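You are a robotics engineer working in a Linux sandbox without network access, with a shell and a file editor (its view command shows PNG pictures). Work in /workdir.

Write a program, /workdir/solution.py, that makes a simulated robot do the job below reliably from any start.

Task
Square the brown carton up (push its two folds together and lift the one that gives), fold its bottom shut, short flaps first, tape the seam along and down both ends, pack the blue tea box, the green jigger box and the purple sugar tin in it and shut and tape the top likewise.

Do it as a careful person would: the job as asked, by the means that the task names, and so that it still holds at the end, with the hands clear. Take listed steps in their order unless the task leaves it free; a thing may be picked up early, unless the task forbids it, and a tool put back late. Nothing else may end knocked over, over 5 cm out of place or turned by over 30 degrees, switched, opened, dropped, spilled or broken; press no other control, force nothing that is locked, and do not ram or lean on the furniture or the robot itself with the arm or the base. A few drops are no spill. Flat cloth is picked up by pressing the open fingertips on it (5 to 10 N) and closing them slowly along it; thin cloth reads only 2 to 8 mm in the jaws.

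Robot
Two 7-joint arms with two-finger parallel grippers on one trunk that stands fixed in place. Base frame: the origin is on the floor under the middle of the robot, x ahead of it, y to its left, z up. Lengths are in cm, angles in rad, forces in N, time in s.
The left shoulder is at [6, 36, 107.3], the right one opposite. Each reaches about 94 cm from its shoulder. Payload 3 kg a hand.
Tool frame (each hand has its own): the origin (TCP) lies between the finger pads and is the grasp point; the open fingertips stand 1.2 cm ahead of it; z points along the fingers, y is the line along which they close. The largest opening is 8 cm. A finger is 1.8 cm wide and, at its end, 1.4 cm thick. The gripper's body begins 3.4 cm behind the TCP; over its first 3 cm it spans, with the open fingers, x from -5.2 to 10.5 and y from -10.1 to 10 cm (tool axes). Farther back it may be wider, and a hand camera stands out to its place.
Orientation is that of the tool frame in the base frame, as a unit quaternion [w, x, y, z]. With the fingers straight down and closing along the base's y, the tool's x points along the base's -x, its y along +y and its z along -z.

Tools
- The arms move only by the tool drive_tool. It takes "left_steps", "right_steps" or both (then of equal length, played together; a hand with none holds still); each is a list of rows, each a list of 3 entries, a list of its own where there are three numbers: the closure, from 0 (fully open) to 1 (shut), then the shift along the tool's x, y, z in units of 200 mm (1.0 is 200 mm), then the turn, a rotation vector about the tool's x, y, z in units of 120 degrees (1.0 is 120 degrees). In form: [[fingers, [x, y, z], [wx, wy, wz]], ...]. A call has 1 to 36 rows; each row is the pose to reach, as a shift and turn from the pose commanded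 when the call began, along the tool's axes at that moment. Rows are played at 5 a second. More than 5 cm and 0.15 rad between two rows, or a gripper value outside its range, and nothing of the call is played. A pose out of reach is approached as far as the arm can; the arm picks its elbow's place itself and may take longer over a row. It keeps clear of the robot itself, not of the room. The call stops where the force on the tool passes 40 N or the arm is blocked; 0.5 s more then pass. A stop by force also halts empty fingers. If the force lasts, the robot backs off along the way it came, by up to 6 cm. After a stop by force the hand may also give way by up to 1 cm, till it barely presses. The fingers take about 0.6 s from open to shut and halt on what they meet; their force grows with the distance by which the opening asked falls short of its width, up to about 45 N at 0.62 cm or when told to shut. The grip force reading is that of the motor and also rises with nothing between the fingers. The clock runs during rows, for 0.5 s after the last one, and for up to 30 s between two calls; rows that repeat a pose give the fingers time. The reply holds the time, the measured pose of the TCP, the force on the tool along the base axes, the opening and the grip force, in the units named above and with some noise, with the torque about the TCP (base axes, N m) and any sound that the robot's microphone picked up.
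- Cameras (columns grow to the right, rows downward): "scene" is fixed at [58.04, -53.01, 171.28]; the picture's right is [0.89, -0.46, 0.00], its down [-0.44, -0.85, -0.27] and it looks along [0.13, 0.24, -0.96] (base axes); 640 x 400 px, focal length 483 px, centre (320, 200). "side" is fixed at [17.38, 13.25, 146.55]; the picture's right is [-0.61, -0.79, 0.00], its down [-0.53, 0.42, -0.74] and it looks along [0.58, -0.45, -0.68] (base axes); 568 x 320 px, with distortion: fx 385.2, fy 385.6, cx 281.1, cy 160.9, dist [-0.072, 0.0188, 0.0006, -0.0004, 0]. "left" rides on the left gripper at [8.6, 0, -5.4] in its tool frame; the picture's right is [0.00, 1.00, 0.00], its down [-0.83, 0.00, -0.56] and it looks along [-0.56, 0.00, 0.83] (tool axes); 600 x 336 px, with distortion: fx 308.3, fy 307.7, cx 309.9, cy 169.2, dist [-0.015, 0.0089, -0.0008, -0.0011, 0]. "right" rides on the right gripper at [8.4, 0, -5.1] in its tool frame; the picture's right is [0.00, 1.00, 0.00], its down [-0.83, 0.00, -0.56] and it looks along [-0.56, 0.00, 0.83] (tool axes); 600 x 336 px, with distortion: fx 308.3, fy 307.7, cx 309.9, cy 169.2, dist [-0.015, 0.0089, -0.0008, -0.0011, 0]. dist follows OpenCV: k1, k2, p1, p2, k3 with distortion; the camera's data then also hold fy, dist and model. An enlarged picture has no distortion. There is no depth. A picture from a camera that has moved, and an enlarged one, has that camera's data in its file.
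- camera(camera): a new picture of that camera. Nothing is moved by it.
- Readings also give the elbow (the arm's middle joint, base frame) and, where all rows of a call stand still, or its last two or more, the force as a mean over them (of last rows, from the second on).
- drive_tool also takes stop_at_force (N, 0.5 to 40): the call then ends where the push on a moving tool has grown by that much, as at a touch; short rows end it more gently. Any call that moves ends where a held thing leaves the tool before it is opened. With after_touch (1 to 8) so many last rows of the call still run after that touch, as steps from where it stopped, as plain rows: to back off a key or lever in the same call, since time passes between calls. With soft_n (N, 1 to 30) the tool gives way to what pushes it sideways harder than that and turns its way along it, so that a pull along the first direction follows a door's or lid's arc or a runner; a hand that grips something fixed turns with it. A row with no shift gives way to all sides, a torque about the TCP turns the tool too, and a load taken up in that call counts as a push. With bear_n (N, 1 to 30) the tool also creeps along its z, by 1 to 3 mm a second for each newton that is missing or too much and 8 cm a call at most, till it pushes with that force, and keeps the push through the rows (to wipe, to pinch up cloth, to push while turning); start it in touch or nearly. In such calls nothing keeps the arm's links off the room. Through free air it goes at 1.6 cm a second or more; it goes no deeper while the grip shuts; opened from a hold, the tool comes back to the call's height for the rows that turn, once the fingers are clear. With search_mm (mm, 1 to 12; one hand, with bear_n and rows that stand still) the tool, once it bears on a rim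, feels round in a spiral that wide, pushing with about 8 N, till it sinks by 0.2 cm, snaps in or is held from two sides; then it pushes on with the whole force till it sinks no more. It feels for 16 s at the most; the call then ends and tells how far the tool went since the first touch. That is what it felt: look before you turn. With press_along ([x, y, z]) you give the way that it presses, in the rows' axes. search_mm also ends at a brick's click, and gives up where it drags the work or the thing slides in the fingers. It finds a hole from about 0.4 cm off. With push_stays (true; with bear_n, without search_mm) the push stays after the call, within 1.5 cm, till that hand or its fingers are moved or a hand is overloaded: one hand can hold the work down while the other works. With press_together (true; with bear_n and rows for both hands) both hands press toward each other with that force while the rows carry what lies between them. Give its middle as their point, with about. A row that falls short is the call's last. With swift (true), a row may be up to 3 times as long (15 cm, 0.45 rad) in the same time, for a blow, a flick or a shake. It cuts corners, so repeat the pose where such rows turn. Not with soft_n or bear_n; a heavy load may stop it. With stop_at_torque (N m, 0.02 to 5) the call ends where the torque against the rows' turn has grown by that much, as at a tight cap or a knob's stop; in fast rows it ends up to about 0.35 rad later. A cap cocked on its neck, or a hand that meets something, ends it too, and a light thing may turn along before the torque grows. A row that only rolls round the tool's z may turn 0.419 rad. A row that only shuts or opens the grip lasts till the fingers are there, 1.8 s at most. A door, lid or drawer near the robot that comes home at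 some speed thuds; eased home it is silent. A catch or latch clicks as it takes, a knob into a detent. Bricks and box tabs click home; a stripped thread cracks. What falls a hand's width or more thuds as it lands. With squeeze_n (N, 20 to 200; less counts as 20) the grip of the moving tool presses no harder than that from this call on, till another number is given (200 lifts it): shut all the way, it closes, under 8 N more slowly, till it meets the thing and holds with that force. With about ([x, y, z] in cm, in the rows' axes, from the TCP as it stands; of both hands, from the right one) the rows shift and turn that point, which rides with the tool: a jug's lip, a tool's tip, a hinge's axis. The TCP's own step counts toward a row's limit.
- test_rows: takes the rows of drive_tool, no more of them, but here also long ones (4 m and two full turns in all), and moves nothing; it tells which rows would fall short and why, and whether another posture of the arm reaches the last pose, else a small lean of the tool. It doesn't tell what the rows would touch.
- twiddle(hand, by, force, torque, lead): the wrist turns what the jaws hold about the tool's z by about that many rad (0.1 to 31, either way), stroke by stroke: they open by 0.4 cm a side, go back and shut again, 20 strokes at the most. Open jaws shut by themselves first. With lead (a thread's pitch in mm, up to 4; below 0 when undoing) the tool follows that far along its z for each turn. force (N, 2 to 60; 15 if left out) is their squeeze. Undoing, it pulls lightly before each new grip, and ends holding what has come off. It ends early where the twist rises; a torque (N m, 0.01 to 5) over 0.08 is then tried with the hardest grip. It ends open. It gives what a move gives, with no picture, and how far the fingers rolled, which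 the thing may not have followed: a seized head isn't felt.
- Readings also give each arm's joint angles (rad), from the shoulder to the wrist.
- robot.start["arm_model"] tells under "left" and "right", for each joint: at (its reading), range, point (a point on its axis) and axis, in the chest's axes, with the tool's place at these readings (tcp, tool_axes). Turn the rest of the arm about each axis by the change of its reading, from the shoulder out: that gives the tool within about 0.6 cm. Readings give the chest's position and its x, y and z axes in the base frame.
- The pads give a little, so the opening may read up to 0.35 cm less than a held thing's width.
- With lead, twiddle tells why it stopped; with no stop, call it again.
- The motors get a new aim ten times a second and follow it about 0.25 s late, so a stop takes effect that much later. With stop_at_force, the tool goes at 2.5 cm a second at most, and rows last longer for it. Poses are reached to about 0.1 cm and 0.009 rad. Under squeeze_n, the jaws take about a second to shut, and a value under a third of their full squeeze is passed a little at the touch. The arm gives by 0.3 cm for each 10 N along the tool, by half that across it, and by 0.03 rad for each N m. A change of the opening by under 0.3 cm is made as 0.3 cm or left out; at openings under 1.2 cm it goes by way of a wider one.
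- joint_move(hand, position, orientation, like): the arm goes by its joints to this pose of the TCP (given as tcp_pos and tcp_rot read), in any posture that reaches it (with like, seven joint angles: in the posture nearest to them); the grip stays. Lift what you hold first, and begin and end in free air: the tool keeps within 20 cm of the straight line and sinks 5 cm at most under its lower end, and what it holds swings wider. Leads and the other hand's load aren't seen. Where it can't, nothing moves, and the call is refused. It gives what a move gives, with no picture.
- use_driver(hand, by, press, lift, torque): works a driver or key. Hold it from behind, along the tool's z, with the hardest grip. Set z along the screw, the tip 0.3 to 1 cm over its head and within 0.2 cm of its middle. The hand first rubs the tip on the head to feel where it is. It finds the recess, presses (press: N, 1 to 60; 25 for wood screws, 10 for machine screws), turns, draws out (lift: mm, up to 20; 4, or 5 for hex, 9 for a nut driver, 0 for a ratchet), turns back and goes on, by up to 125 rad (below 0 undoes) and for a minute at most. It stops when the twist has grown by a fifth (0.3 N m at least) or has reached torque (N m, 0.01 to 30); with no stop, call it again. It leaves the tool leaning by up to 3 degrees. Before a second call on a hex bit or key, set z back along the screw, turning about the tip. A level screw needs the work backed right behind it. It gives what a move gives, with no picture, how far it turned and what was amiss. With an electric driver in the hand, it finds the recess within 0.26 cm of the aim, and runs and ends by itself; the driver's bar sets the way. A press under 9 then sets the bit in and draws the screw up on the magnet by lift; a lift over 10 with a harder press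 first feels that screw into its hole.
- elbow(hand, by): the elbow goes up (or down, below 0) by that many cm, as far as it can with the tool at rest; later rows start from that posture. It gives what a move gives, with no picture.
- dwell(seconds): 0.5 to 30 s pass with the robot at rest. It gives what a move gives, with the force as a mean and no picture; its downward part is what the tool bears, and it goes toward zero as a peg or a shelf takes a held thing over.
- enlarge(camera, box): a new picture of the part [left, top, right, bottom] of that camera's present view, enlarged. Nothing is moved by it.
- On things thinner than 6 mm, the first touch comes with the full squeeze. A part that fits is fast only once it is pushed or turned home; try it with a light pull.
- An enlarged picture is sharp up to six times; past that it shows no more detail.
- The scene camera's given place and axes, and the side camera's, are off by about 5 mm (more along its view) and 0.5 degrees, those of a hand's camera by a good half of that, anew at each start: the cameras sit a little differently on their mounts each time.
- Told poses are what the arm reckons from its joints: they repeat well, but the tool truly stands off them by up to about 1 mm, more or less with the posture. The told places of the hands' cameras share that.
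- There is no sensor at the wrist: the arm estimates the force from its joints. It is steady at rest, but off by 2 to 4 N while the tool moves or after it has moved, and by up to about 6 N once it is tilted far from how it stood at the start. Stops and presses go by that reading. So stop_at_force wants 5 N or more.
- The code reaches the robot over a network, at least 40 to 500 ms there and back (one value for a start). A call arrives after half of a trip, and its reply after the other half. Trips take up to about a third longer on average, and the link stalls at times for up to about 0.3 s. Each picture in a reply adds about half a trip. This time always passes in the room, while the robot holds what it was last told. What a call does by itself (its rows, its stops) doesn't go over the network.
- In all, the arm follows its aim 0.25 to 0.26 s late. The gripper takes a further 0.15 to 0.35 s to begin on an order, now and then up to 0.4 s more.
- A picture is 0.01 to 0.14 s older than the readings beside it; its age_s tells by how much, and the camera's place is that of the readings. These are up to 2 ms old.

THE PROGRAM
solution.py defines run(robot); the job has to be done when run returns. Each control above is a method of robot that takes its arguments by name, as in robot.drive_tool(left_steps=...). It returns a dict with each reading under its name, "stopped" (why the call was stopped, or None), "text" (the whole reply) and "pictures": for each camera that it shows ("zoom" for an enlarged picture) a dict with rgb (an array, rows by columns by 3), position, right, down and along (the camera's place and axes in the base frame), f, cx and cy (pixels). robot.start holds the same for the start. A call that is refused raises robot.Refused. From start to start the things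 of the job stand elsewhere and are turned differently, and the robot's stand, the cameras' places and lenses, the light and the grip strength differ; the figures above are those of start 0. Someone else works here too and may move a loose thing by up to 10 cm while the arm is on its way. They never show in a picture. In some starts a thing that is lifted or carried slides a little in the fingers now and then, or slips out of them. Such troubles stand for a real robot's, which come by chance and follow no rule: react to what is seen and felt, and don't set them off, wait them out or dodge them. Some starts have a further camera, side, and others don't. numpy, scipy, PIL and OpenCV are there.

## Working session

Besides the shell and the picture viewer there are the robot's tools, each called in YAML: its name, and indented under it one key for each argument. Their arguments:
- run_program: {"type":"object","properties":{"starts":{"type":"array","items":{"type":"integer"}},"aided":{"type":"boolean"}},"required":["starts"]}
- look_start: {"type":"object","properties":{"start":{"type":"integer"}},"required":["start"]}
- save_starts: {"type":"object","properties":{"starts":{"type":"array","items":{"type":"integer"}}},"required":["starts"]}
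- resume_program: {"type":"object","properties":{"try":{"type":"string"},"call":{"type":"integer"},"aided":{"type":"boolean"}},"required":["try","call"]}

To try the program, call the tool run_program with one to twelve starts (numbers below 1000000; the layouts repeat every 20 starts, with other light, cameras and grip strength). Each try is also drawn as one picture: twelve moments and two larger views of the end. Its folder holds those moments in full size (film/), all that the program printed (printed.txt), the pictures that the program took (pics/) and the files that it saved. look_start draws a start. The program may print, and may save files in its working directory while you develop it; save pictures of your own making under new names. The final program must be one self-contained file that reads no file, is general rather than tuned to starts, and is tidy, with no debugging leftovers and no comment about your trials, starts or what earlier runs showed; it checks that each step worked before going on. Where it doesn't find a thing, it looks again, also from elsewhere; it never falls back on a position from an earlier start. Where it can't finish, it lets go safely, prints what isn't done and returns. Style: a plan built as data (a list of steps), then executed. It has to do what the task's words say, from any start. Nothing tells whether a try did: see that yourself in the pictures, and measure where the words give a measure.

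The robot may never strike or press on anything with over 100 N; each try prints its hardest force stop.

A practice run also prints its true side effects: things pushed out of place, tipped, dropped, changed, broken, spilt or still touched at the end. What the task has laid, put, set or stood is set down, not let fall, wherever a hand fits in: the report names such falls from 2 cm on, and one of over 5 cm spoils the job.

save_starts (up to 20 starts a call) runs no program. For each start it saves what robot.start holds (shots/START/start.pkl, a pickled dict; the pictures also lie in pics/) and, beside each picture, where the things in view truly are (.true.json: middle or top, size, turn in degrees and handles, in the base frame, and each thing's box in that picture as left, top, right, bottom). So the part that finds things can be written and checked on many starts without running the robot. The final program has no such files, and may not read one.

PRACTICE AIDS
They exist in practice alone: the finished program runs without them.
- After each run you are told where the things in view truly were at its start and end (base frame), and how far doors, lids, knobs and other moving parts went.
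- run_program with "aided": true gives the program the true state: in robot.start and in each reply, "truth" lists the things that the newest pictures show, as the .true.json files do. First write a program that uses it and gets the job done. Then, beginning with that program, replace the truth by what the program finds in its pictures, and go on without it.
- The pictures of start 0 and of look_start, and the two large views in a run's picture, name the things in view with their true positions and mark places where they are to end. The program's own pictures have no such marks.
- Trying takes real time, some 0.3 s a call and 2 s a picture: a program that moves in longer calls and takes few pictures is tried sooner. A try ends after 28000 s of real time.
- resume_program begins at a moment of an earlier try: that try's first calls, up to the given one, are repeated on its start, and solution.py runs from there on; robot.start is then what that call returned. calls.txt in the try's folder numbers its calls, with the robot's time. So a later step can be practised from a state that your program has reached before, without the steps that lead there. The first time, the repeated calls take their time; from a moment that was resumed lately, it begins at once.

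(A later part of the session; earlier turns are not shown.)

```bash
cd /workdir && sed -n 298,470p prog/d_job.py
```

```text
        rig, goal = self.rig, self.bench.flat.shifted(SHORT_PANEL / 2)
        far = self.carton.shifted(SHORT_PANEL / 2).distance(goal) > 4
        hands, spread = (('right',), 0) if far else (HANDS, 9)
        turn = 0 if far else np.clip(wrap(goal.yaw - self.carton.yaw), -50, 50)

        def pose(hand, share, height):
            out = SIDE[hand] * heading(-90 + turn * (share - 0.5))
            p = self.carton.shifted(SHORT_PANEL / 2).toward(goal, share).at(z=TIP + height) + out * spread
            return rig.within_reach(hand, p, upright(bearing(out), 0 if far else -12))

        def approach():
            rig.rest([h for h in HANDS if h not in hands])
            rig.rise(hands, 14)
            rig.travel({h: pose(h, 0, 12) for h in hands}, 0.5)
            rig.play({h: [pose(h, 0, 4)] for h in hands})
        self.close_in_on_carton(approach, 2, 8)
        rig.play({h: [pose(h, 0, 1.9)] for h in hands}, step=1.0)
        free = rig.forces()
        rig.play({h: [pose(h, 0, 0.65)] for h in hands}, step=0.25)
        sunk = rig.bear(hands, -Z, free, 9)
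        rig.play({h: [pose(h, k, 0.65 - sunk[h]) for k in np.linspace(0, 1, 16)] for h in hands}, step=1.5)
        rig.rise(hands, 20)
        expected = Place(*goal.c[:2], self.carton.yaw + turn).shifted(-SHORT_PANEL / 2)
        self.carton = self.sight.search('flat carton', self.sight.flat, expected)

    def lay_out(self):
        for _ in range(9):
            if self.carton.near(self.bench.flat, 2.5, 7):
                return
            self.drag()
        raise Trouble('the flat carton does not follow the fingers')

    def fold_pose(self, side, opened, press=0.0, lift=0.0, lean=None, roll=None):
        """A hand at one fold of the carton, whose walls are opened by this angle while it rolls on its lower edge."""
        if roll is None:
            level = bearing((LONG_PANEL + SHORT_PANEL * cosd(opened), SHORT_PANEL * sind(opened)))
            roll = level * np.interp(opened, (12, 50), (0, 1)) + np.interp(opened, (100, 148), (0, 15))
        if side < 0:
            x, z = LONG_PANEL * (0.5 - cosd(roll)), LONG_PANEL * sind(roll)
            lean = np.interp(opened, (30, 110, 148), (0, 28, 39)) if lean is None else lean
        else:
            x, z = LONG_PANEL / 2 + SHORT_PANEL * cosd(opened - roll), SHORT_PANEL * sind(opened - roll)
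            lean = np.interp(opened, (30, 110), (0, 10))
        R = rot(self.carton.ey, side * lean) @ frame(-Z, side * self.carton.ex)
        below = np.interp(opened, (15, 50), (0.27 if side < 0 else 0.65, 0.8))
        touch = vec(-TIP_HALF - BOARD * min(1, opened / 50), 0, TIP - below)
        return self.carton.at(x - side * press, 0, BOARD + z + lift) - R @ touch, R

    def squeeze(self, free):
        return np.mean([self.rig.push(h, -SIDE[h] * self.carton.ex, free) for h in HANDS])

    def square_up(self):
        """Pushes the two folds together, lifts the one that gives and folds the walls on till they stay square."""
        rig = self.rig

        def approach():
            self.lay_out()
            rig.rise(HANDS, 14)
            rig.travel({h: self.fold_pose(SIDE[h], 2, -1.3, 13) for h in HANDS}, 0.35)
            rig.both(self.fold_pose, [(2, -1.3, 4)])
        approach()
        self.close_in_on_carton(approach)
        with rig.retracing():
            rig.both(self.fold_pose, [(2, -1.3, 2), (2, -1.3, 1.5)], step=1.0)
            free = rig.forces()
            rig.both(self.fold_pose, [(2, -1.3)], step=0.25)
            need(all(rig.push(h, -Z, free) < 8 for h in HANDS), 'a hand came down on the carton')
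            press = 1.0
            for _ in range(4):
                rig.both(self.fold_pose, [(2, press)], step=0.25)
                lack = 33 - self.squeeze(free)
                if abs(lack) < 1.5:
                    break
                press += min(0.6, 0.038 * lack)
            need(lack < 10, 'the folds are not between the fingers')
            rig.both(self.fold_pose, [(a, np.interp(a, (6, 15, 30), (press, 0.9, 0.3))) for a in (*range(3, 13), *range(14, 31, 2))])
            need(self.squeeze(free) < 18, 'the fold did not give')
            rig.both(self.fold_pose, [(a, np.interp(a, (30, 45), (0.3, 0))) for a in (*range(33, 133, 3), 134, 136)])
        rig.wait(12)
        rig.both(self.fold_pose, (132, 128, 124, 120))
        rig.both(self.fold_pose, [(120 - 24 * k, 0, 0, np.interp(k, (0, 0.5, 1), (31, 40, 35)), 47.7 - 41.7 * k)
                                  for k in np.linspace(0.1, 1, 10)])
        rig.play({h: [(rig.aim[h][0] + SIDE[h] * self.carton.ex * (3 - SIDE[h]),)] for h in HANDS}, step=0.4)
        rig.play({h: [(rig.aim[h][0] * (1, 1, 0) + SIDE[h] * self.carton.ex * 3 + Z * (TABLE + 25),)] for h in HANDS})
        self.confirm('the carton has not opened', TUBE)

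    # ---- the squared carton

    def grip_walls(self, pose, across):
        """Closes both hands, standing 1 cm off, on the walls."""
        rig = self.rig
        free = rig.forces()
        rig.both(pose, [-0.45], step=0.25)
        need(np.mean([rig.push(h, -SIDE[h] * across, free) for h in HANDS]) > 3, 'the carton is not between the hands')

    def stand_up(self):
        """Lifts the tube between the fingertips and stands it with the bottom flaps up."""
        rig, goal = self.rig, Place(*self.bench.taping.c[:2], self.bench.flat.yaw)

        def pose(side, gap, turned=0, height=HALF_WIDTH):
            place = self.carton.toward(goal, turned / 90)
            middle = place.at(z=height) + rot(place.ex, -turned) @ (1.2 * Z - 1.5 * place.ey)
            return clasp(side, middle, place.ex, HALF_LENGTH, gap, turned - 25)

        def approach():
            rig.rise(HANDS, 25)
            rig.travel({h: (self.carton.at(SIDE[h] * 19, 0, 25), facing(SIDE[h], self.carton.ex, 55, 1)) for h in HANDS}, 0.35)
            rig.both(pose, [(4, 0, 12), (3.5, 0, HALF_WIDTH)])
        self.close_in_on_carton(approach)
        with rig.retracing():
            rig.both(pose, [1.2], step=1.0)
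            self.grip_walls(pose, self.carton.ex)
            rig.both(pose, [(-0.45, a, min(15, 10 + a / 6)) for a in range(0, 91, 6)] + [(-0.45, 90, 12.3)], step=2)
        rig.both(pose, [(-0.45, 90, 11.7), (1, 90, 11.7)], step=0.25)
        rig.both(pose, [(5, 90, 13)])
        rig.play({h: [(goal.at(SIDE[h] * 19, 0, 27), facing(SIDE[h], goal.ex, 40, 1))] for h in HANDS})
        self.confirm('the carton does not stand', Standing(BOTTOM_UP, UPRIGHT, UPRIGHT), goal)

    def flaps(self, pair):
        """The flaps as the hands work on them: those of the top a little off their middles, within easier reach."""
        nearer = (0, 0) if self.top != TOP_UP else (0, -3) if pair == 'short' else (-3.5, 0)
        return Flaps(self.carton.shifted(*nearer), self.top, pair)

    def fold_short_flaps(self, pose, sure):
        """Folds them far past square and holds them there, or the long flaps would jam on their edges.
        Beyond the sure angle a flap may meet what is packed, so each hand goes on only while it finds room."""
        rig, angles = self.rig, dict.fromkeys(HANDS, sure)
        free = rig.forces()
        with rig.retracing():
            rig.both(pose, np.linspace(0, sure, 30))
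            for _ in range(4):
                angles = {h: a + 3.5 * (np.linalg.norm(rig.force(h) - free[h]) < 12) for h, a in angles.items()}
                rig.play({h: [pose(SIDE[h], a)] for h, a in angles.items()})
        rig.wait(30)
        rig.both(pose, range(sure, 50, -10))
        self.draw_back()
        self.confirm('a short flap has not stayed down', self.form._replace(short=SQUARE))

    def fold_bottom_short_flaps(self):
        def pose(side, angle, gap=0):
            radius = np.interp(angle, (0, 45, 90, 120, 159), (4.5, 3.8, 2.5, 2.7, 4.1))
            return self.flaps('short').under_finger(side, angle, radius, gap)
        self.come_down(pose, (0, 2), 0)
        self.fold_short_flaps(pose, 138)

    def turn_carton(self):
        """Turns the carton on the table by one of its long flaps, so that the tape gun can follow its seam.
        Its far side lags, so it is turned a little too far and back, which leaves it square."""
        rig, goal = self.rig, self.bench.taping

        def pose(share, lift):
            place = self.carton.toward(goal, share)
            return place.at(0, -FLAPS['long'][0], self.top + 4.9 + lift), upright(place.yaw)

        def approach():
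            rig.rest(['left'])
            rig.rise(['right'], self.top + 13)
            rig.travel({'right': pose(0, 8)}, 0.5)
            rig.go('right', *pose(0, 4.5))
        self.close_in_on_carton(approach)
        with rig.retracing():
            rig.go('right', *pose(0, 3.5))
            need(rig.go('right', *pose(0, 0), step=1.0, stop_at_force=9), 'the fingers met the flap\'s edge')
            rig.jaws('right', 1, 5, squeeze_n=20)
            need(0.1 < rig.width('right') < 0.8, 'the flap is not in the fingers')
            rig.play({'right': [pose(k, 0.1) for k in (*np.linspace(0, 1.08, 14), 1.04, 1)]})
        rig.jaws('right', 0.5, 4)
        rig.go('right', *pose(1, 8))
        self.carton = self.sight.search('carton', self.sight.carton, self.form, goal)
        need(self.carton.near(goal, 2.5, 7), 'the carton has not turned along')

    def come_down(self, pose, station, closure):
        """Brings both hands over the carton's flaps and then down to their first poses."""
```

```bash
cd /workdir && cat prog/a_geom.py prog/b_rig.py prog/e_run.py prog/z_dev.py
```

```text
"""Squares a flat carton up, shuts and tapes its bottom, packs three things and shuts and tapes its top."""
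import collections
import contextlib
import itertools
import math

import cv2
import numpy as np
from scipy.optimize import least_squares
from scipy.spatial.transform import Rotation

# ---------------------------------------------------------------- geometry (cm, degrees, N)

X, Y, Z = np.eye(3)
TABLE = 74.0
HANDS = ('left', 'right')
SIDE = {'left': -1, 'right': 1}


def vec(*parts):
    return np.array(parts, float)


def unit(v):
    return np.asarray(v, float) / np.linalg.norm(v)


def sind(angle):
    return math.sin(math.radians(angle))


def cosd(angle):
    return math.cos(math.radians(angle))


def wrap(angle, period=360):
    return (angle + period / 2) % period - period / 2


def heading(yaw):
    return vec(cosd(yaw), sind(yaw), 0)


def bearing(v):
    return math.degrees(math.atan2(v[1], v[0]))


def spin(rotvec):
    return cv2.Rodrigues(np.asarray(rotvec, float))[0]


def rotvec_of(R):
    return Rotation.from_matrix(R).as_rotvec()


def rot(axis, angle):
    return spin(unit(axis) * math.radians(angle))


def frame(z, x):
    """The tool's axes, fingers along z and the camera's side toward x."""
    z = unit(z)
    x = unit(x - z * (x @ z))
    return np.column_stack([x, np.cross(z, x), z])


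def upright(yaw, pitch=0.0, roll=0.0):
    """Fingers down and the camera toward yaw; pitch swings the fingers toward the camera's side, roll across."""
    return frame(-Z, heading(yaw)) @ rot(Y, pitch) @ rot(X, roll)


def facing(side, across, slope, camera, roll=0.0):
    """One of two hands that point at each other along `across`, sloping down; camera 1 is above, -1 below."""
    up = rot(across, -roll) @ Z
    inward = -side * across
    return frame(inward * cosd(slope) - up * sind(slope), camera * (up * cosd(slope) + inward * sind(slope)))


class Place:
    """A position and a turn on the table."""

    def __init__(self, x, y, yaw):
        self.c, self.yaw = vec(x, y, TABLE), yaw
        self.ex, self.ey = heading(yaw), heading(yaw + 90)

    def at(self, x=0.0, y=0.0, z=0.0):
        return self.c + x * self.ex + y * self.ey + z * Z

    def shifted(self, x=0.0, y=0.0, turn=0.0):
        return Place(*self.at(x, y)[:2], self.yaw + turn)

    def toward(self, other, share):
        return Place(*(self.c + (other.c - self.c) * share)[:2], self.yaw + wrap(other.yaw - self.yaw) * share)

    def distance(self, other):
        return float(np.linalg.norm(self.c - other.c))

    def near(self, other, cm, degrees, period=360):
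        return self.distance(other) <= cm and abs(wrap(self.yaw - other.yaw, period)) <= degrees

    def __repr__(self):
        return '(%.2f, %.2f, %.1f deg)' % (self.c[0], self.c[1], self.yaw)


# The fingers: the tips stand ahead of the TCP, and have this half width and this thickness.
TIP, TIP_HALF, TIP_THICK = 1.24, 0.9, 1.4

# The carton: half its outer length and width, the board, and its shut end's height above the table.
HALF_LENGTH, HALF_WIDTH, BOARD = 9.85, 6.85, 0.35
LONG_PANEL, SHORT_PANEL = 19.0, 13.0
BOTTOM_UP, TOP_UP = 16.88, 10.5
# Each pair of flaps: the hinges' distance from the middle and their depth under the shut end.
FLAPS, FLAP_LENGTH = {'short': (9.67, 0.58), 'long': (6.67, 0.18)}, 6.6

# The things to pack: length, width and height.
BLUE, GREEN, TIN = 'blue tea box', 'green jigger box', 'purple sugar tin'
SIZES = {BLUE: (9.5, 5.0, 4.2), GREEN: (9.0, 4.4, 4.2), TIN: (5.6, 5.6, 4.0)}

# The tape gun as it lies, x from the handle toward the roller: where it is held, the roller's axis, its lower tip.
GUN_GRASP, GUN_ROLLER, GUN_NOSE = vec(-4.2, -1.75, 2.9), vec(14.15, -4.9, 2.9), vec(15.5, -4.9, 0)
ROLLER_RADIUS, HANDLE_WIDTH = 1.35, 2.2


class Trouble(Exception):
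    """A step did not go as it should."""


def need(condition, complaint):
    if not condition:
        raise Trouble(complaint)


# ---------------------------------------------------------------- the arms

class Arm:
    """The joint model of one arm."""

    def __init__(self, model, chest):
        self.zero = np.array(model['at'])
        self.low, self.high = np.array(model['range']).T
        self.points = np.array(model['point']) + chest
        self.axes = np.array([unit(axis) for axis in model['axis']])
        self.tcp = np.array(model['tcp']) + chest
        self.R = Rotation.from_matrix(np.array(model['tool_axes']).T).as_matrix()
        self.shoulder = self.points[1]
        wrist = self.R.T @ (self.points[5] - self.tcp)
        self.wrist_back, self.wrist_aside = -wrist[2], math.hypot(*wrist[:2])

    def forward(self, q):
        R, t = np.eye(3), np.zeros(3)
        points, axes = np.empty((7, 3)), np.empty((7, 3))
        for i in range(7):
            points[i], axes[i] = R @ self.points[i] + t, R @ self.axes[i]
            R = R @ spin(self.axes[i] * (q[i] - self.zero[i]))
            t = points[i] - R @ self.points[i]
        return R @ self.tcp + t, R @ self.R, points, axes

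    def solve(self, p, R, q, margin=0.1, free=(1, 1, 1, 1, 1, 1, 1)):
        """Joint angles near q that bring the tool to this pose, and by how much they miss it."""
        low, high = self.low + margin, self.high - margin
        for _ in range(30):
            now, turned, points, axes = self.forward(q)
            error = np.r_[(p - now) / 30, rotvec_of(R @ turned.T)]
            if np.linalg.norm(error) < 1e-3:
                break
            J = np.vstack([np.cross(axes, now - points).T / 30, axes.T]) * free
            for _ in range(2):
                step = J.T @ np.linalg.solve(J @ J.T + 2e-3 * np.eye(6), error)
                J = J * ~(((q <= low) & (step < 0)) | ((q >= high) & (step > 0)))
            q = np.clip(q + step * min(1.0, 0.4 / (np.abs(step).max() + 1e-9)), low, high)
        return q, 30 * np.linalg.norm(error)

    def posture(self, p, R):
        """Joint angles for this pose with the elbow up, or None."""
        toward = bearing(p - R[:, 2] * self.wrist_back - self.shoulder) - bearing(self.tcp - self.shoulder)
        swing = self.zero[0] + self.zero[2] + self.axes[0][2] * math.radians(toward)
        for roll in (0.0, -2.6, 1.5):
            q, miss = self.solve(p, R, vec(swing, 0.6, 0, 1.6, 0, 1.1, roll), 0.15, (1, 1, 0, 1, 1, 1, 1))
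            if miss < 0.2:
                return q
        return None

    def spare(self, p, R):
        """How much reach is left at this pose."""
        d = R.T @ (self.shoulder - p)
        return 71.6 - math.hypot(d[2] + self.wrist_back, math.hypot(*d[:2]) - self.wrist_aside)


class Rig:
    """Both arms, moved through way points in the base frame."""

    REST = {'left': vec(46, 30, 106), 'right': vec(44, -46, 106)}

    def __init__(self, robot):
        self.robot, self.reply = robot, robot.start
        chest = np.array(robot.start['chest position'])
        self.arm = {h: Arm(robot.start['arm_model'][h], chest) for h in HANDS}
        self.aim = {h: self.pose(h) for h in HANDS}
        self.closure = {h: 1 - self.width(h) / 8 for h in HANDS}
        self.sounds, self.trail = [], []

    def pose(self, hand):
        w, x, y, z = self.reply[hand + '_tcp_rot']
        return np.array(self.reply[hand + '_tcp_pos'], float), Rotation.from_quat([x, y, z, w]).as_matrix()

    def force(self, hand):
        return np.array(self.reply[hand + '_force'], float)

    def torque(self, hand):
        return np.array(self.reply[hand + '_torque'], float)

    def width(self, hand):
        return self.reply[hand + '_width']

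    def joints(self, hand):
        return np.array(self.reply[hand + '_joint angles'], float)

    def note(self, reply):
        self.reply = reply
        if reply.get('heard'):
            self.sounds.append(str(reply['heard']))

    def heard(self, sound):
        return any(sound in s for s in self.sounds)

    def rows(self, paths, step, turn):
        """Cuts way points (position, axes, closure; None keeps the last) into rows that all hands play together."""
        last = {h: (*self.aim[h], self.closure[h]) for h in paths}
        rows = {h: [] for h in paths}
        for points in zip(*paths.values()):
            goal = {h: tuple(old if new is None else new for old, new in zip(last[h], (*point, None, None)))
                    for h, point in zip(paths, points)}
            moves = {h: (goal[h][0] - last[h][0], rotvec_of(last[h][1].T @ goal[h][1])) for h in paths}
            count = max(max(1, math.ceil(np.linalg.norm(d) / step), math.ceil(np.linalg.norm(w) / turn))
                        for d, w in moves.values())
            for h, (d, w) in moves.items():
                rows[h] += [(last[h][0] + d * k / count, last[h][1] @ spin(w * k / count), goal[h][2])
                            for k in range(1, count + 1)]
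            last = goal
        return rows

    def play(self, paths, step=4.0, turn=0.13, **options):
        """Plays the paths. False if a touch that was asked for ended them; any other stop is trouble."""
        rows = self.rows(paths, step, turn)
        for first in range(0, len(next(iter(rows.values()))), 36):
            part = {h: rows[h][first:first + 36] for h in rows}
            steps = {}
            for h in part:
                p0, R0 = self.aim[h]
                steps[h + '_steps'] = [[float(np.clip(closure, 0, 1)), (R0.T @ (p - p0) / 20).tolist(),
                                        (rotvec_of(R0.T @ R) / math.radians(120)).tolist()]
                                       for p, R, closure in part[h]]
            self.note(self.robot.drive_tool(**steps, **options))
            stopped, short = self.reply['stopped'], False
            self.extend_trail(part)
            for h in part:
                p, R, self.closure[h] = part[h][-1]
                now = self.pose(h)
                off = np.linalg.norm(now[0] - p) > 2.2 or np.linalg.norm(rotvec_of(now[1].T @ R)) > 0.12
                self.aim[h] = now if stopped or off else (p, R)
                short |= off
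            if stopped:
                need('stop_at_force' in options, 'a move was stopped: %s' % stopped)
                return False
            need(not short, 'an arm fell short of its aim')
        return True

    def extend_trail(self, rows):
        """Notes the rows of a call, as far as they were played."""
        now = {h: self.pose(h) for h in rows}
        misses = sum(np.array([np.linalg.norm(p - now[h][0]) + 5 * np.linalg.norm(R - now[h][1]) for p, R, _ in rows[h]])
                     for h in rows)
        still = {h: (*self.aim[h], self.closure[h]) for h in HANDS}
        played = len(misses) - int(np.argmin(misses[::-1]))
        self.trail += [{**still, **{h: rows[h][k] for h in rows}} for k in range(played)]

    @contextlib.contextmanager
    def retracing(self):
        """Should trouble come up, the hands go back the way they came."""
        self.trail = [{h: (*self.aim[h], self.closure[h]) for h in HANDS}]
        try:
            yield
        except Trouble:
            self.play({h: [poses[h] for poses in reversed(self.trail)] for h in HANDS})
            raise

    def go(self, hand, p=None, R=None, closure=None, **options):
        return self.play({hand: [(p, R, closure)]}, **options)

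    def shift(self, hand, by, **options):
        return self.go(hand, self.aim[hand][0] + by, **options)

    def both(self, pose, stations, **options):
        """Plays pose(side, *station) on both hands."""
        return self.play({h: [pose(SIDE[h], *np.atleast_1d(s)) for s in stations] for h in HANDS}, **options)

    def jaws(self, hand, closure, rows=3, **options):
        self.play({hand: [(None, None, closure)] * rows}, **options)

    def wait(self, seconds):
        self.note(self.robot.dwell(seconds=seconds))

    def route(self, hand, p, R, count=12):
        """A straight way to a pose, on which the wrist turns as its joints allow."""
        arm, start, q0 = self.arm[hand], self.aim[hand][0], self.joints(hand)
        q1 = arm.posture(p, R)
        need(q1 is not None, 'the %s arm does not reach there' % hand)
        return [(start + (p - start) * k, arm.forward(q0 + (q1 - q0) * k)[1])
                for k in np.linspace(0, 1, count + 1)[1:-1]] + [(p, R)]

    def travel(self, goals, closure=None):
        """Takes each hand through free air to its pose, and raises an elbow that has strayed."""
        self.play({h: [(*pose, closure) for pose in self.route(h, *goals[h])] for h in goals})
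        for h in goals:
            if abs(self.joints(h)[2]) > 0.3:
                self.note(self.robot.elbow(hand=h, by=20))

    def above(self, hand, p, R, height):
        """The pose lifted to this height above the table, drawn in where the reach runs out."""
        p = vec(p[0], p[1], max(p[2], TABLE + height))
        while self.arm[hand].spare(p, R) < 0.3 and p[0] > 50:
            p = p + unit((self.arm[hand].shoulder - p) * (1, 1, 0)) * 0.5
        return p, R

    def rise(self, hands, height):
        paths = {h: [self.above(h, *self.aim[h], height)] for h in hands if self.aim[h][0][2] < TABLE + height - 0.1}
        if paths:
            self.play(paths)

    def rest(self, hands=HANDS):
        """Takes the hands up and out of the way, fingers down."""
        hands = [h for h in hands if np.linalg.norm(self.aim[h][0] - self.REST[h]) > 0.5]
        if hands:
            self.rise(hands, 27)
            self.travel({h: (self.REST[h], upright(180)) for h in hands})

    def within_reach(self, hand, p, R):
        """The pose, leaning away from the shoulder as little as the reach demands."""
        across = np.cross(p - self.arm[hand].shoulder, Z)
        for lean in range(0, 25, 3):
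            leaning = rot(across, lean) @ R
            if self.arm[hand].spare(p, leaning) > 0.6:
                break
        return p, leaning

    def forces(self):
        return {h: self.force(h) for h in HANDS}

    def push(self, hand, direction, free):
        """How hard a hand pushes this way, against the readings taken before the touch."""
        return float((free[hand] - self.force(hand)) @ direction)

    def bear(self, hands, direction, free, wanted, give=0.04, limit=1.2):
        """Moves hands that are in touch, or nearly, till each pushes with about the wanted force; gives how far."""
        moved = dict.fromkeys(hands, 0.0)
        for _ in range(7):
            lack = {h: wanted - self.push(h, direction, free) for h in hands}
            lack = {h: n if n > 0.2 * wanted else min(0, n + max(6, 0.5 * wanted)) for h, n in lack.items()}
            by = {h: np.clip(moved[h] + np.clip(lack[h] * give, -0.4, 0.4), -limit, limit) - moved[h] for h in hands}
            if all(abs(d) < 0.02 for d in by.values()):
                break
            self.play({h: [(self.aim[h][0] + direction * by[h],)] for h in hands}, step=0.2)
            moved = {h: moved[h] + by[h] for h in hands}
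        need(all(self.push(h, direction, free) > 0.4 * wanted for h in hands), 'nothing is there to press on')
        return moved


def attempt(job, words, action, *arguments):
    """Tries a step a few times, letting go and standing back after each failure."""
    for _ in range(3):
        try:
            action(job, *arguments)
            return True
        except job.failures as trouble:
            print('%s: %s' % (words, trouble))
        try:
            job.let_go()
        except job.failures as trouble:
            print('letting go: %s' % trouble)
    return False


def run(robot):
    job = Job(robot)
    for number, step in enumerate(PLAN):
        if not attempt(job, *step):
            print('Not done: %s.' % '; '.join(words for words, *_ in PLAN[number:]))
            return
    print('The carton is packed and taped shut.')


class Counted:
    def __init__(self, robot, n):
        self.robot, self.n, self.start, self.Refused, self.truth = robot, n, robot.start, robot.Refused, {}
    def __getattr__(self, name):
        def call(**kw):
            self.n += 1
            r = getattr(self.robot, name)(**kw)
            if name == 'camera':
                if kw['camera'] == 'scene': self.truth = {}
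                self.truth.update({t['name']: t for t in r.get('truth') or []})
            if name in ('drive_tool', 'joint_move'):
                with open('log.txt', 'a') as f:
                    import sys, json
                    fr, where = sys._getframe(1), []
                    while fr: where.append(fr.f_code.co_name); fr = fr.f_back
                    f.write(json.dumps({'n': self.n, 'where': [w for w in where[::-1] if w not in ('run', '<module>', 'play', 'attempt', 'traced', 'go', 'both') and w[0] != '_' and w != 'run_path'], 'hands': [h for h in HANDS if h + '_steps' in kw or kw.get('hand') == h], 'heard': r.get('heard'), 'stopped': r['stopped'], 'clock': r.get('clock'),
                                        **{k: v for k, v in r.items() if k.startswith(HANDS)}}) + '\n')
            return r
        return call


def view_pose(target, az, el, dist):
    R = upright(az + 180, el - 56)
    return target - (heading(az) * cosd(el) - Z * sind(el)) * dist - R @ vec(8.5, 0, -5.2), R


def inspect(job):
    rig, c = job.rig, job.carton
    rig.rest()
    for h, t, az, el, d in (('left', c.at(-9.85, 0, job.top - 4), c.yaw - 15, 33, 25), ('right', c.at(9.85, 0, job.top - 4), c.yaw + 125, 48, 25)):
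        try:
            p, R = view_pose(t, az, el, d)
            rig.travel({h: rig.above(h, p, R, job.top + 12)}, 0); rig.go(h, p, R)
            rig.robot.enlarge(camera=h, box=[160, 60, 460, 280])
            rig.rest()
        except Trouble as e: print('inspect', e)
    print('carton', *np.round(c.c[:2], 2), round(c.yaw, 1))


def note(*a):
    with open('sight.txt', 'a') as f: print(*a, file=f)


def spy(robot, name):
    plain = getattr(Sight, name)
    def finder(self, pictures, *a):
        import time
        DEBUG.clear(); t0 = time.process_time(); p = plain(self, pictures, *a); T = robot.truth; t = None
        near = a[-1] if a and isinstance(a[-1], Place) else None
        if name == 'carton' and a[0] == FLAT: return p
        key = a[0] if name == 'item' else 'teal tape gun' if name == 'gun' else 'brown carton'
        if name in ('item', 'gun', 'flat', 'carton') and key in T:
            t = Place(*T[key]['centre'][:2], T[key]['yaw'])
            if name == 'carton' and isinstance(a[0], Standing): t = t.shifted(0, 6.67 if T[key]['centre'][2] > 83 else -6.67)
        err = lambda q: '%+.1f %+.1f %+.0f' % (*(q.c - t.c)[:2], wrap(q.yaw - t.yaw, 180))
        dbg = ' '.join('%.2f' % v for d in DEBUG for x in d[1:] for v in np.ravel(x))
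        flaps = ' '.join('%s=%.0f' % (''.join(w[0] for w in n[13:].split()), v['now']) for n, v in sorted(T.items()) if 'now' in v) if name == 'carton' else ''
        note('  #%d' % robot.n, name, a[0][:5] if name in ('item', 'inside') else '', p if name in ('item', 'gun', 'flat', 'carton', 'table_edge') else '', '[%s]' % dbg,
             ('err ' + err(p)) if t and p else ('true %s' % t) if t else '', ('reck ' + err(near)) if t and near else '', flaps, '%.1fs' % (time.process_time() - t0))
        return p
    setattr(Sight, name, finder)


def run(robot):
    import json, traceback
    robot = Counted(robot, STATE['call'] if STATE else 0)
    for name in ('item', 'gun', 'flat', 'carton', 'prefers', 'inside', 'taped', 'table_edge'): spy(robot, name)
    job = Job(robot)
    P = lambda p: p and [*p.c[:2], p.yaw]
    Q = lambda p: p and Place(*p)
    if STATE:
        job.items = {n: Q(p) for n, p in STATE['items'].items()}
        job.carton, job.gun, job.gun_home = Q(STATE['carton']), Q(STATE['gun']), Q(STATE['home'])
        job.gun_tilt = STATE.get('tilt', 0)
        job.form = eval(STATE['form'])
        job.rig.closure = STATE['closure']; job.rig.aim = {h: (np.array(p), np.array(R)) for h, (p, R) in STATE['aim'].items()}
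        job.bench = Bench(STATE['edge']); job.sight.edge = STATE['edge']
        job.sight.white = {k: v and np.array(v) for k, v in STATE['white'].items()}
    for k, (words, action, *args) in enumerate(PLAN):
        if k < FIRST: continue
        with open('states.txt', 'a') as f:
            f.write(json.dumps({'step': k, 'call': robot.n, 'items': {n: P(p) for n, p in job.items.items()}, 'carton': P(job.carton), 'gun': P(job.gun), 'home': P(job.gun_home), 'form': repr(job.form), 'tilt': job.gun_tilt, 'edge': job.sight.edge,
                                'white': {c: v if v is None else np.array(v, float).tolist() for c, v in job.sight.white.items()}, 'closure': job.rig.closure, 'aim': {h: [p.tolist(), R.tolist()] for h, (p, R) in job.rig.aim.items()}}) + '\n')
        if k > LAST: break
        note('%d %s (call %d, t=%.0f)' % (k, words, robot.n, job.rig.reply.get('clock', 0)))
        def traced(job, *args):
            try: action(job, *args)
            except Exception as e:
                tb = [f.name for f in traceback.extract_tb(e.__traceback__)][1:]
                print('step', k, 'call', robot.n, tb[-4:]); note('  TROUBLE', robot.n, repr(e), tb)
                if not RETRY: raise SystemError(repr(e))
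                raise
        try:
            if not attempt(job, words, traced, *args): print('GAVE UP at', k); break
        except Exception as e:
            print('FAILED', k, traceback.format_exc()[-500:] if RETRY else e); break
    else:
        print('ALL DONE t=%.0f' % job.rig.reply['clock'])
    if INSPECT and isinstance(job.form, Standing): inspect(job)
```

```bash
cd /workdir && cat prog/c_sight.py; ./build inspect
```

```text
# ---------------------------------------------------------------- shapes, each a list of convex solids

def block(place, xs, ys, zs):
    return np.array([place.at(*corner) for corner in itertools.product(xs, ys, zs)])


def drum(place, x, y, radius, zs):
    return np.array([place.at(x + radius * cosd(a), y + radius * sind(a), z) for a in range(0, 360, 20) for z in zs])


def item_shape(name, place):
    length, width, height = SIZES[name]
    if name == TIN:
        return [drum(place, 0, 0, width / 2 - 0.2, (0, height))]
    return [block(place, (-length / 2, length / 2), (-width / 2, width / 2), (0, height))]


def gun_shape(place):
    """The teal parts: the handle and the face of the roll's hub."""
    return [block(place, (-14.7, -2.4), (-2.65, -0.8), (1.3, 4.25)), drum(place, 3.75, 0.9, 3.45, (5.1,))]


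class Lying(collections.namedtuple('Lying', 'opened')):
    """The carton on a long wall, its other walls opened by this angle."""

    def shape(self, place):
        x, z = SHORT_PANEL * cosd(self.opened), SHORT_PANEL * sind(self.opened)
        ends = LONG_PANEL / 2 + 0.25
        return [np.array([place.at(side * ends + up * x, y, 0.1 + up * (z + 0.4))
                          for side in (-1, 1) for up in (0, 1) for y in (-11.6, 11.6)])]


class Standing(collections.namedtuple('Standing', 'top short long')):
    """The carton on end: its height, and the angles of its upper flaps, two of each kind."""

    def shape(self, place):
        xs, ys, foot = (-LONG_PANEL / 2, LONG_PANEL / 2), (-SHORT_PANEL / 2, SHORT_PANEL / 2), self.top - TOP_UP
        solids = [block(place, xs, ys, (0,))] if foot == 0 else []
        for inset, zs in [(0, (foot, self.top - 0.4))] + ([(0.4, (0, foot))] if foot else []):
            solids += [block(place, (side * HALF_LENGTH,), (ys[0] + inset, ys[1] - inset), zs) for side in (-1, 1)]
            solids += [block(place, (xs[0] + inset, xs[1] - inset), (side * HALF_WIDTH,), zs) for side in (-1, 1)]
        for pair, half in (('short', ys[1] - 0.4), ('long', xs[1] - 0.4)):
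            flaps = Flaps(place, self.top, pair)
            for side, angle in zip((-1, 1), getattr(self, pair)):
                hinge, along, _ = flaps.axes(side, angle)
                solids.append(np.array([hinge + along * r + np.cross(flaps.across, Z) * s
                                        for r in (0, FLAP_LENGTH) for s in (-half, half)]))
        return solids


FLAT, TUBE = Lying(2), Lying(90)


def robot_shape(rig, camera):
    """Generous hulls of what may stand between this camera and the table."""
    ball = np.array([unit(d) for d in itertools.product((-1, 0, 1), repeat=3) if any(d)])
    solids = []
    for hand in HANDS:
        p, R = rig.pose(hand)
        half = rig.width(hand) / 2
        parts = [[(x, side * (half + out), z) for x in (-1.3, 1.3) for out, z in ((-0.3, 1.5), (1.8, 1.5), (-0.3, -1.2), (1, -3.4), (4.5, -3.4))]
                 for side in (-1, 1)]
        if hand != camera:
            parts += [list(itertools.product((-4.5, 4.5), (-11.5, 11.5), (-11.5, -2.8))),
                      list(itertools.product((-7.5, 11.5), (-3.2, 3.2), (-10, -2.8)))]
            joints = rig.arm[hand].forward(rig.joints(hand))[2]
            chain = [(joints[1], 10), (joints[3], 11), (joints[5], 12), (p - R[:, 2] * 24, 7.5), (p - R[:, 2] * 14, 7)]
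            solids += [np.vstack([a + ball * ra, b + ball * rb]) for (a, ra), (b, rb) in zip(chain, chain[1:])]
        solids += [p + np.array(part) @ R.T for part in parts]
    return solids


# ---------------------------------------------------------------- seeing

# Colours as directions from white in the plane of log(red / green) and log(blue / green):
# from and to which angle, and how far from white.
BROWN, TEAL, ORANGE = 'brown', 'teal', 'orange'
HUES = {BLUE: (84, 135, 0.22, 9), TIN: (42, 82, 0.25, 9), GREEN: (189, 245, 0.13, 9), TEAL: (155, 191, 0.22, 9),
        BROWN: (285, 320, 0.2, 0.62), ORANGE: (278, 312, 0.62, 9)}


class Picture:
    """One picture, freed of lens distortion and colour cast, with the part that the robot hides.
    A camera's white is taken from its first view of the table."""

    def __init__(self, data, covers, white):
        self.position = np.array(data['position'], float)
        self.axes = np.array([data['right'], data['down'], data['along']], float)
        self.focal, self.centre = vec(data['f'], data.get('fy', data['f'])), vec(data['cx'], data['cy']) - 0.5
        rgb = np.asarray(data['rgb'], np.float32)
        if data.get('dist') is not None:
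            lens = np.array([[self.focal[0], 0, self.centre[0]], [0, self.focal[1], self.centre[1]], [0, 0, 1]])
            rgb = cv2.undistort(rgb, lens, np.asarray(data['dist'], float))
        self.size = rgb.shape[:2]
        self.free = ~self.draw(covers)
        rgb = cv2.GaussianBlur(rgb, (0, 0), 1.0)
        logs = np.log(rgb + 6)
        self.light, tint = logs[..., 1], logs[..., ::2] - logs[..., 1:2]
        self.bright, self.white = np.percentile(self.light, 90), white
        if white is None:
            pale = self.free & self.on_table() & (self.light > self.bright - 0.6)
            pale &= (np.abs(tint).max(axis=2) < 0.22) & (rgb.max(axis=2) < 248)
            self.white = np.median(tint[pale], axis=0) if pale.mean() > 0.03 else None
        tint = (tint - (0 if self.white is None else self.white)) * (rgb.min(axis=2, keepdims=True) < 235)
        self.hue, self.chroma = np.degrees(np.arctan2(tint[..., 1], tint[..., 0])) % 360, np.linalg.norm(tint, axis=2)

    def project(self, points):
        seen = (points - self.position) @ self.axes.T
        return seen[..., :2] / np.maximum(seen[..., 2:], 1e-3) * self.focal + self.centre

    def draw(self, solids):
        """Which pixels these solids cover."""
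        mask = np.zeros(self.size, np.uint8)
        for points in solids:
            depth = (points - self.position) @ self.axes[2] - 1.0
            ahead = depth > 0
            if not ahead.all():
                share = depth[ahead, None] / (depth[ahead, None] - depth[~ahead])
                cuts = points[ahead, None] + share[..., None] * (points[~ahead] - points[ahead, None])
                points = np.vstack([points[ahead], cuts.reshape(-1, 3)])
            if len(points) > 2:
                cv2.fillConvexPoly(mask, cv2.convexHull(np.round(self.project(points) * 16).astype(np.int32)), 1, shift=4)
        return mask.view(bool)

    def on_table(self, edge=50):
        return self.draw([block(Place(0, 0, 0), (edge + 0.7, 93), (-80, 19), (0,))])

    def grey(self):
        """The white table, in light or shade, and the wall."""
        return self.free & (self.chroma < 0.14) & (self.light > self.bright - 1.4)

    def colour(self, name):
        first, last, low, high = HUES[name]
        return self.free & (self.hue > first) & (self.hue < last) & (self.chroma > low) & (self.chroma < high)

    def sample(self, image, points):
        """The image's values at a grid of points; 0 outside the picture."""
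        where = np.clip(self.project(points), -9, 9999).astype(np.float32)
        return cv2.remap(image.astype(np.float32), where, None, cv2.INTER_LINEAR)


def ground(xs, ys, height):
    return np.stack(np.meshgrid(xs, ys, [TABLE + height], indexing='ij'), axis=-1)[:, :, 0]


class Evidence:
    """For each pixel of some pictures, whether it speaks for a thing (1), against it (-1) or says nothing (0)."""

    def __init__(self, pictures, votes, near=None):
        """Given the thing's place, each pixel counts by the area that it shows there."""
        self.pictures = pictures
        self.votes = [cv2.GaussianBlur(votes(picture).astype(np.float32), (0, 0), 1.0) for picture in pictures]
        self.weights = [(np.linalg.norm(near.at(z=8) - picture.position) / picture.focal[0] * 5) ** 2 if near else 1.0
                        for picture in pictures]

    def score(self, solids):
        return sum(weight * float(votes[picture.draw(solids)].sum())
                   for picture, votes, weight in zip(self.pictures, self.votes, self.weights))

    def agreement(self, solids):
        """How well the shape fits, from -1 to 1, and the most of it that any one picture tells about."""
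        told = np.array([np.abs(votes[picture.draw(solids)]).sum() for picture, votes in zip(self.pictures, self.votes)])
        whole = [cv2.contourArea(cv2.convexHull(picture.project(np.vstack(solids)).astype(np.float32)))
                 for picture in self.pictures]
        return self.score(solids) / max(1, told @ self.weights), max(told / np.maximum(1, whole))

    def fit(self, shape, starts, step=1.0, turn=4.0):
        """The place near the best of the starts at which the shape fits best."""
        best, place = max(((self.score(shape(start)), start) for start in starts), key=lambda pair: pair[0])
        while step > 0.04:
            moves = [(step, 0, 0), (-step, 0, 0), (0, step, 0), (0, -step, 0)]
            moves += [(0, y * step / 2, s * turn) for s in (-1, 1) for y in (0, -1, 1)] if turn else []
            score, moved = max(((self.score(shape(p)), p) for p in (place.shifted(*move) for move in moves)), key=lambda pair: pair[0])
            if score > best:
                best, place = score, moved
            else:
                step, turn = step / 2, turn / 2
        return place

    def patch(self, inner, outer, height):
        """The spot on the table with most of the colour within the inner radius and least out to the outer one."""
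        xs, ys = np.arange(44, 100, 0.5), np.arange(-85, 46, 0.5)
        seen = np.max([picture.sample(votes > 0.3, ground(xs, ys, height)) for picture, votes in zip(self.pictures, self.votes)], axis=0)
        radius = np.hypot(*np.mgrid[-2 * outer:2 * outer + 1, -2 * outer:2 * outer + 1]) / 2
        weights = np.where(radius < inner, 1 - 0.3 * radius / inner, -1.0 * (radius <= outer))
        fits = cv2.filter2D(seen, -1, weights, borderType=cv2.BORDER_CONSTANT)
        i, j = np.unravel_index((fits - 1e6 * (ys > 36)).argmax(), fits.shape)
        return xs[i], ys[j]


class Sight:
    """Finds the things. A finder takes pictures and gives a place, or None if they don't show the thing well enough."""

    GUN_LOOKOUT = vec(58, -60, 108)
    LOOKOUTS = (('left', vec(56, 8, 106)), ('right', vec(58, -30, 106)), ('right', GUN_LOOKOUT),
                ('left', vec(70, 5, 108)), ('left', vec(60, 25, 106)), ('right', vec(72, -35, 108)))

    def __init__(self, rig):
        self.rig = rig
        self.white = dict.fromkeys(('scene', 'side', *HANDS))
        self.edge, self.pictures = 50.0, []

    def look(self):
        """New pictures; a camera that turns out not to be there is forgotten."""
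        self.pictures = []
        for camera in list(self.white):
            try:
                data = self.rig.robot.camera(camera=camera)['pictures'][camera]
            except self.rig.robot.Refused:
                del self.white[camera]
                continue
            self.pictures.append(Picture(data, robot_shape(self.rig, camera), self.white[camera]))
            self.white[camera] = self.pictures[-1].white
        return self.pictures

    def search(self, what, finder, *arguments):
        """Looks with all cameras, then with the hands at rest, then from other places."""
        found = finder(self.look(), *arguments)
        for hand, p in ((None, None), *self.LOOKOUTS):
            if found is not None:
                return found
            self.rig.rest([h for h in HANDS if h != hand])
            if hand:
                self.rig.rise([hand], 27)
                self.rig.travel({hand: (p, upright(180))})
            found = finder(self.look(), *arguments)
        need(found is not None, 'the %s is not to be seen' % what)
        return found

    def table_edge(self, pictures):
        """The x at which the white table begins."""
        xs, ys = np.arange(44, 70, 0.25), np.arange(-70, 18.0)
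        points = ground(xs, ys, 0)
        free = sum(picture.sample(picture.free, points).sum(axis=1) for picture in pictures)
        white = sum(picture.sample(picture.grey() & (picture.light > picture.bright - 0.7), points).sum(axis=1) for picture in pictures)
        share = white / np.maximum(free, 1)
        rise = [share[i:i + 8].mean() - share[i - 8:i].mean() for i in range(8, len(xs) - 8)]
        return float(xs[8 + np.argmax(rise)]) if max(rise) > 0.25 else None

    def item(self, pictures, name, near=None):
        evidence = Evidence(pictures, lambda picture: picture.colour(name) * 1.5 - picture.free * 0.5)
        x, y = evidence.patch(6, 9, 3)
        starts = [Place(x + dx, y + dy, yaw) for yaw in range(0, 1 if name == TIN else 180, 15)
                  for dx in (-1.5, 0, 1.5) for dy in (-1.5, 0, 1.5)]
        place = evidence.fit(lambda p: item_shape(name, p), starts + ([near] if near else []), turn=0 if name == TIN else 8)
        fits, told = evidence.agreement(item_shape(name, place))
        around = evidence.agreement([drum(place, 0, 0, SIZES[name][0], (0, 4))])[0]
        DEBUG.append((name, fits, told, around))
        if fits < 0.4 or told < 0.35 or around > fits - 0.3:
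            return None
        if near:
            return Place(*place.c[:2], near.yaw + (0 if name == TIN else wrap(place.yaw - near.yaw, 180)))
        return place

    def gun(self, pictures, near=None):
        evidence = Evidence(pictures, lambda picture: picture.colour(TEAL) * 2.0 - picture.free)
        x, y = evidence.patch(4, 4, 5)
        starts = [[Place(x, y, yaw).shifted(-u, -v) for yaw in range(-180, 180, 6)]
                  for u, v in ((3.75, 0.9), (-5, -1.75), (-9, -1.75), (-13, -1.75))] + ([[near]] if near else [])
        place = evidence.fit(gun_shape, [evidence.fit(gun_shape, group) for group in starts])
        parts = [evidence.agreement([solid]) for solid in gun_shape(place)]
        DEBUG.append(('gun', parts))
        enough = 0.2 if near and place.near(near, 2, 10) else 0.7
        return place if all(fits > 0.3 and told > enough for fits, told in parts) else None

    def board(self, pictures, near=None):
        """Off the white table, brown may be the wooden floor, which is a little redder than the carton."""
        def votes(picture):
            counts = picture.on_table(self.edge) | (picture.hue < 309) & bool(near)
            return ((picture.colour(BROWN) | picture.colour(ORANGE)) & counts) * 1.0 - picture.grey()
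        return Evidence(pictures, votes, near)

    def flat(self, pictures, near=None):
        """The flat carton. The slits between its upper flaps tell at which end the fold gives."""
        evidence = self.board(pictures)
        x, y = evidence.patch(14, 14, 0.5)
        starts = [Place(x + dx, y + dy, yaw) for yaw in range(-180, 0, 15) for dx in (-3, 0, 3) for dy in (-3, 0, 3)]
        starts += [near.shifted(SHORT_PANEL / 2)] if near else []
        middle = evidence.fit(lambda p: FLAT.shape(p.shifted(-SHORT_PANEL / 2)), starts, step=2)
        fits, told = evidence.agreement(FLAT.shape(middle.shifted(-SHORT_PANEL / 2)))
        slits = self.slit(pictures, middle) - self.slit(pictures, middle.shifted(turn=180))
        DEBUG.append(('flat', fits, told, slits))
        if near and abs(near.ex @ middle.ex) > 0.7:
            slits = near.ex @ middle.ex
        if fits < 0.82 or told < 0.3 or abs(slits) < 0.1:
            return None
        return middle.shifted(turn=0 if slits > 0 else 180).shifted(-SHORT_PANEL / 2)

    def slit(self, pictures, middle):
        """How dark the slits are where they would be."""
        x, depths = (SHORT_PANEL - LONG_PANEL) / 2, [0.0]
        for picture, side in itertools.product(pictures, (-1, 1)):
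            points = np.array([[middle.at(x + dx, side * y, 0.9) for y in np.arange(6, 10.5, 0.3)] for dx in np.arange(-2.4, 2.5, 0.15)])
            if picture.sample(picture.free, points).min() > 0.9:
                profile = np.median(picture.sample(picture.light, points), axis=1)
                depths.append(max(min(profile[i - 6], profile[i + 6]) - profile[i] for i in range(8, 25)))
        return max(depths)

    def carton(self, pictures, form, near):
        """The carton, which should have this form and stand about there.
        The hands place it more exactly than the cameras see it, so a small difference counts little."""
        if form == FLAT:
            return self.flat(pictures, near)
        evidence = self.board(pictures, near)
        place = evidence.fit(form.shape, [near])
        if evidence.agreement(form.shape(place))[0] < 0.88 or not place.near(near, 1.5, 6):
            starts = [near.shifted(x, y, turn) for x in range(-9, 10, 3) for y in range(-9, 10, 3) for turn in (-24, 0, 24)]
            place = evidence.fit(form.shape, starts + [place], step=2, turn=8)
        fits, told = evidence.agreement(form.shape(place))
        DEBUG.append(('carton', fits, told))
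        if fits < 0.8 or told < 0.15:
            return None
        worse = 1 - evidence.score(form.shape(near)) / evidence.score(form.shape(place))
        return near.toward(place, np.interp(worse, (0.02, 0.07), (0.2, 1)))

    def prefers(self, pictures, shape, other):
        """From -1 to 1, how much more the pictures speak for one shape of the carton than for another."""
        evidence = self.board(pictures)
        masks = [picture.draw(shape) * 1.0 - picture.draw(other) for picture in pictures]
        told = sum(np.abs(votes * mask).sum() for votes, mask in zip(evidence.votes, masks))
        result = sum((votes * mask).sum() for votes, mask in zip(evidence.votes, masks)) / (told + 100)
        DEBUG.append(('prefers', result, told))
        return result

    def inside(self, pictures, name, carton):
        """How many square cm of the thing are seen through the carton's opening."""
        points = np.array([[carton.at(x, y, TOP_UP) for x in np.arange(-9, 9.1, 0.5)] for y in np.arange(-6, 6.1, 0.5)])
        result = max(picture.sample(picture.colour(name), points).sum() / 4 for picture in pictures)
        DEBUG.append(('inside', result))
        return result

    def taped(self, pictures, carton, top):
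        """The share of the seam that is seen to be under tape, or None if the seam is hidden."""
        points = np.array([[carton.at(x, y, top) for y in np.arange(-1.5, 1.6, 0.5)] for x in np.arange(-8.5, 8.6, 0.5)])
        shares = [(picture.sample(picture.colour(ORANGE), points).mean(axis=1) > 0.5).mean()
                  for picture in pictures if picture.sample(picture.free, points).mean() > 0.95]
        DEBUG.append(('taped', shares))
        return max(shares, default=None)


DEBUG = []
```

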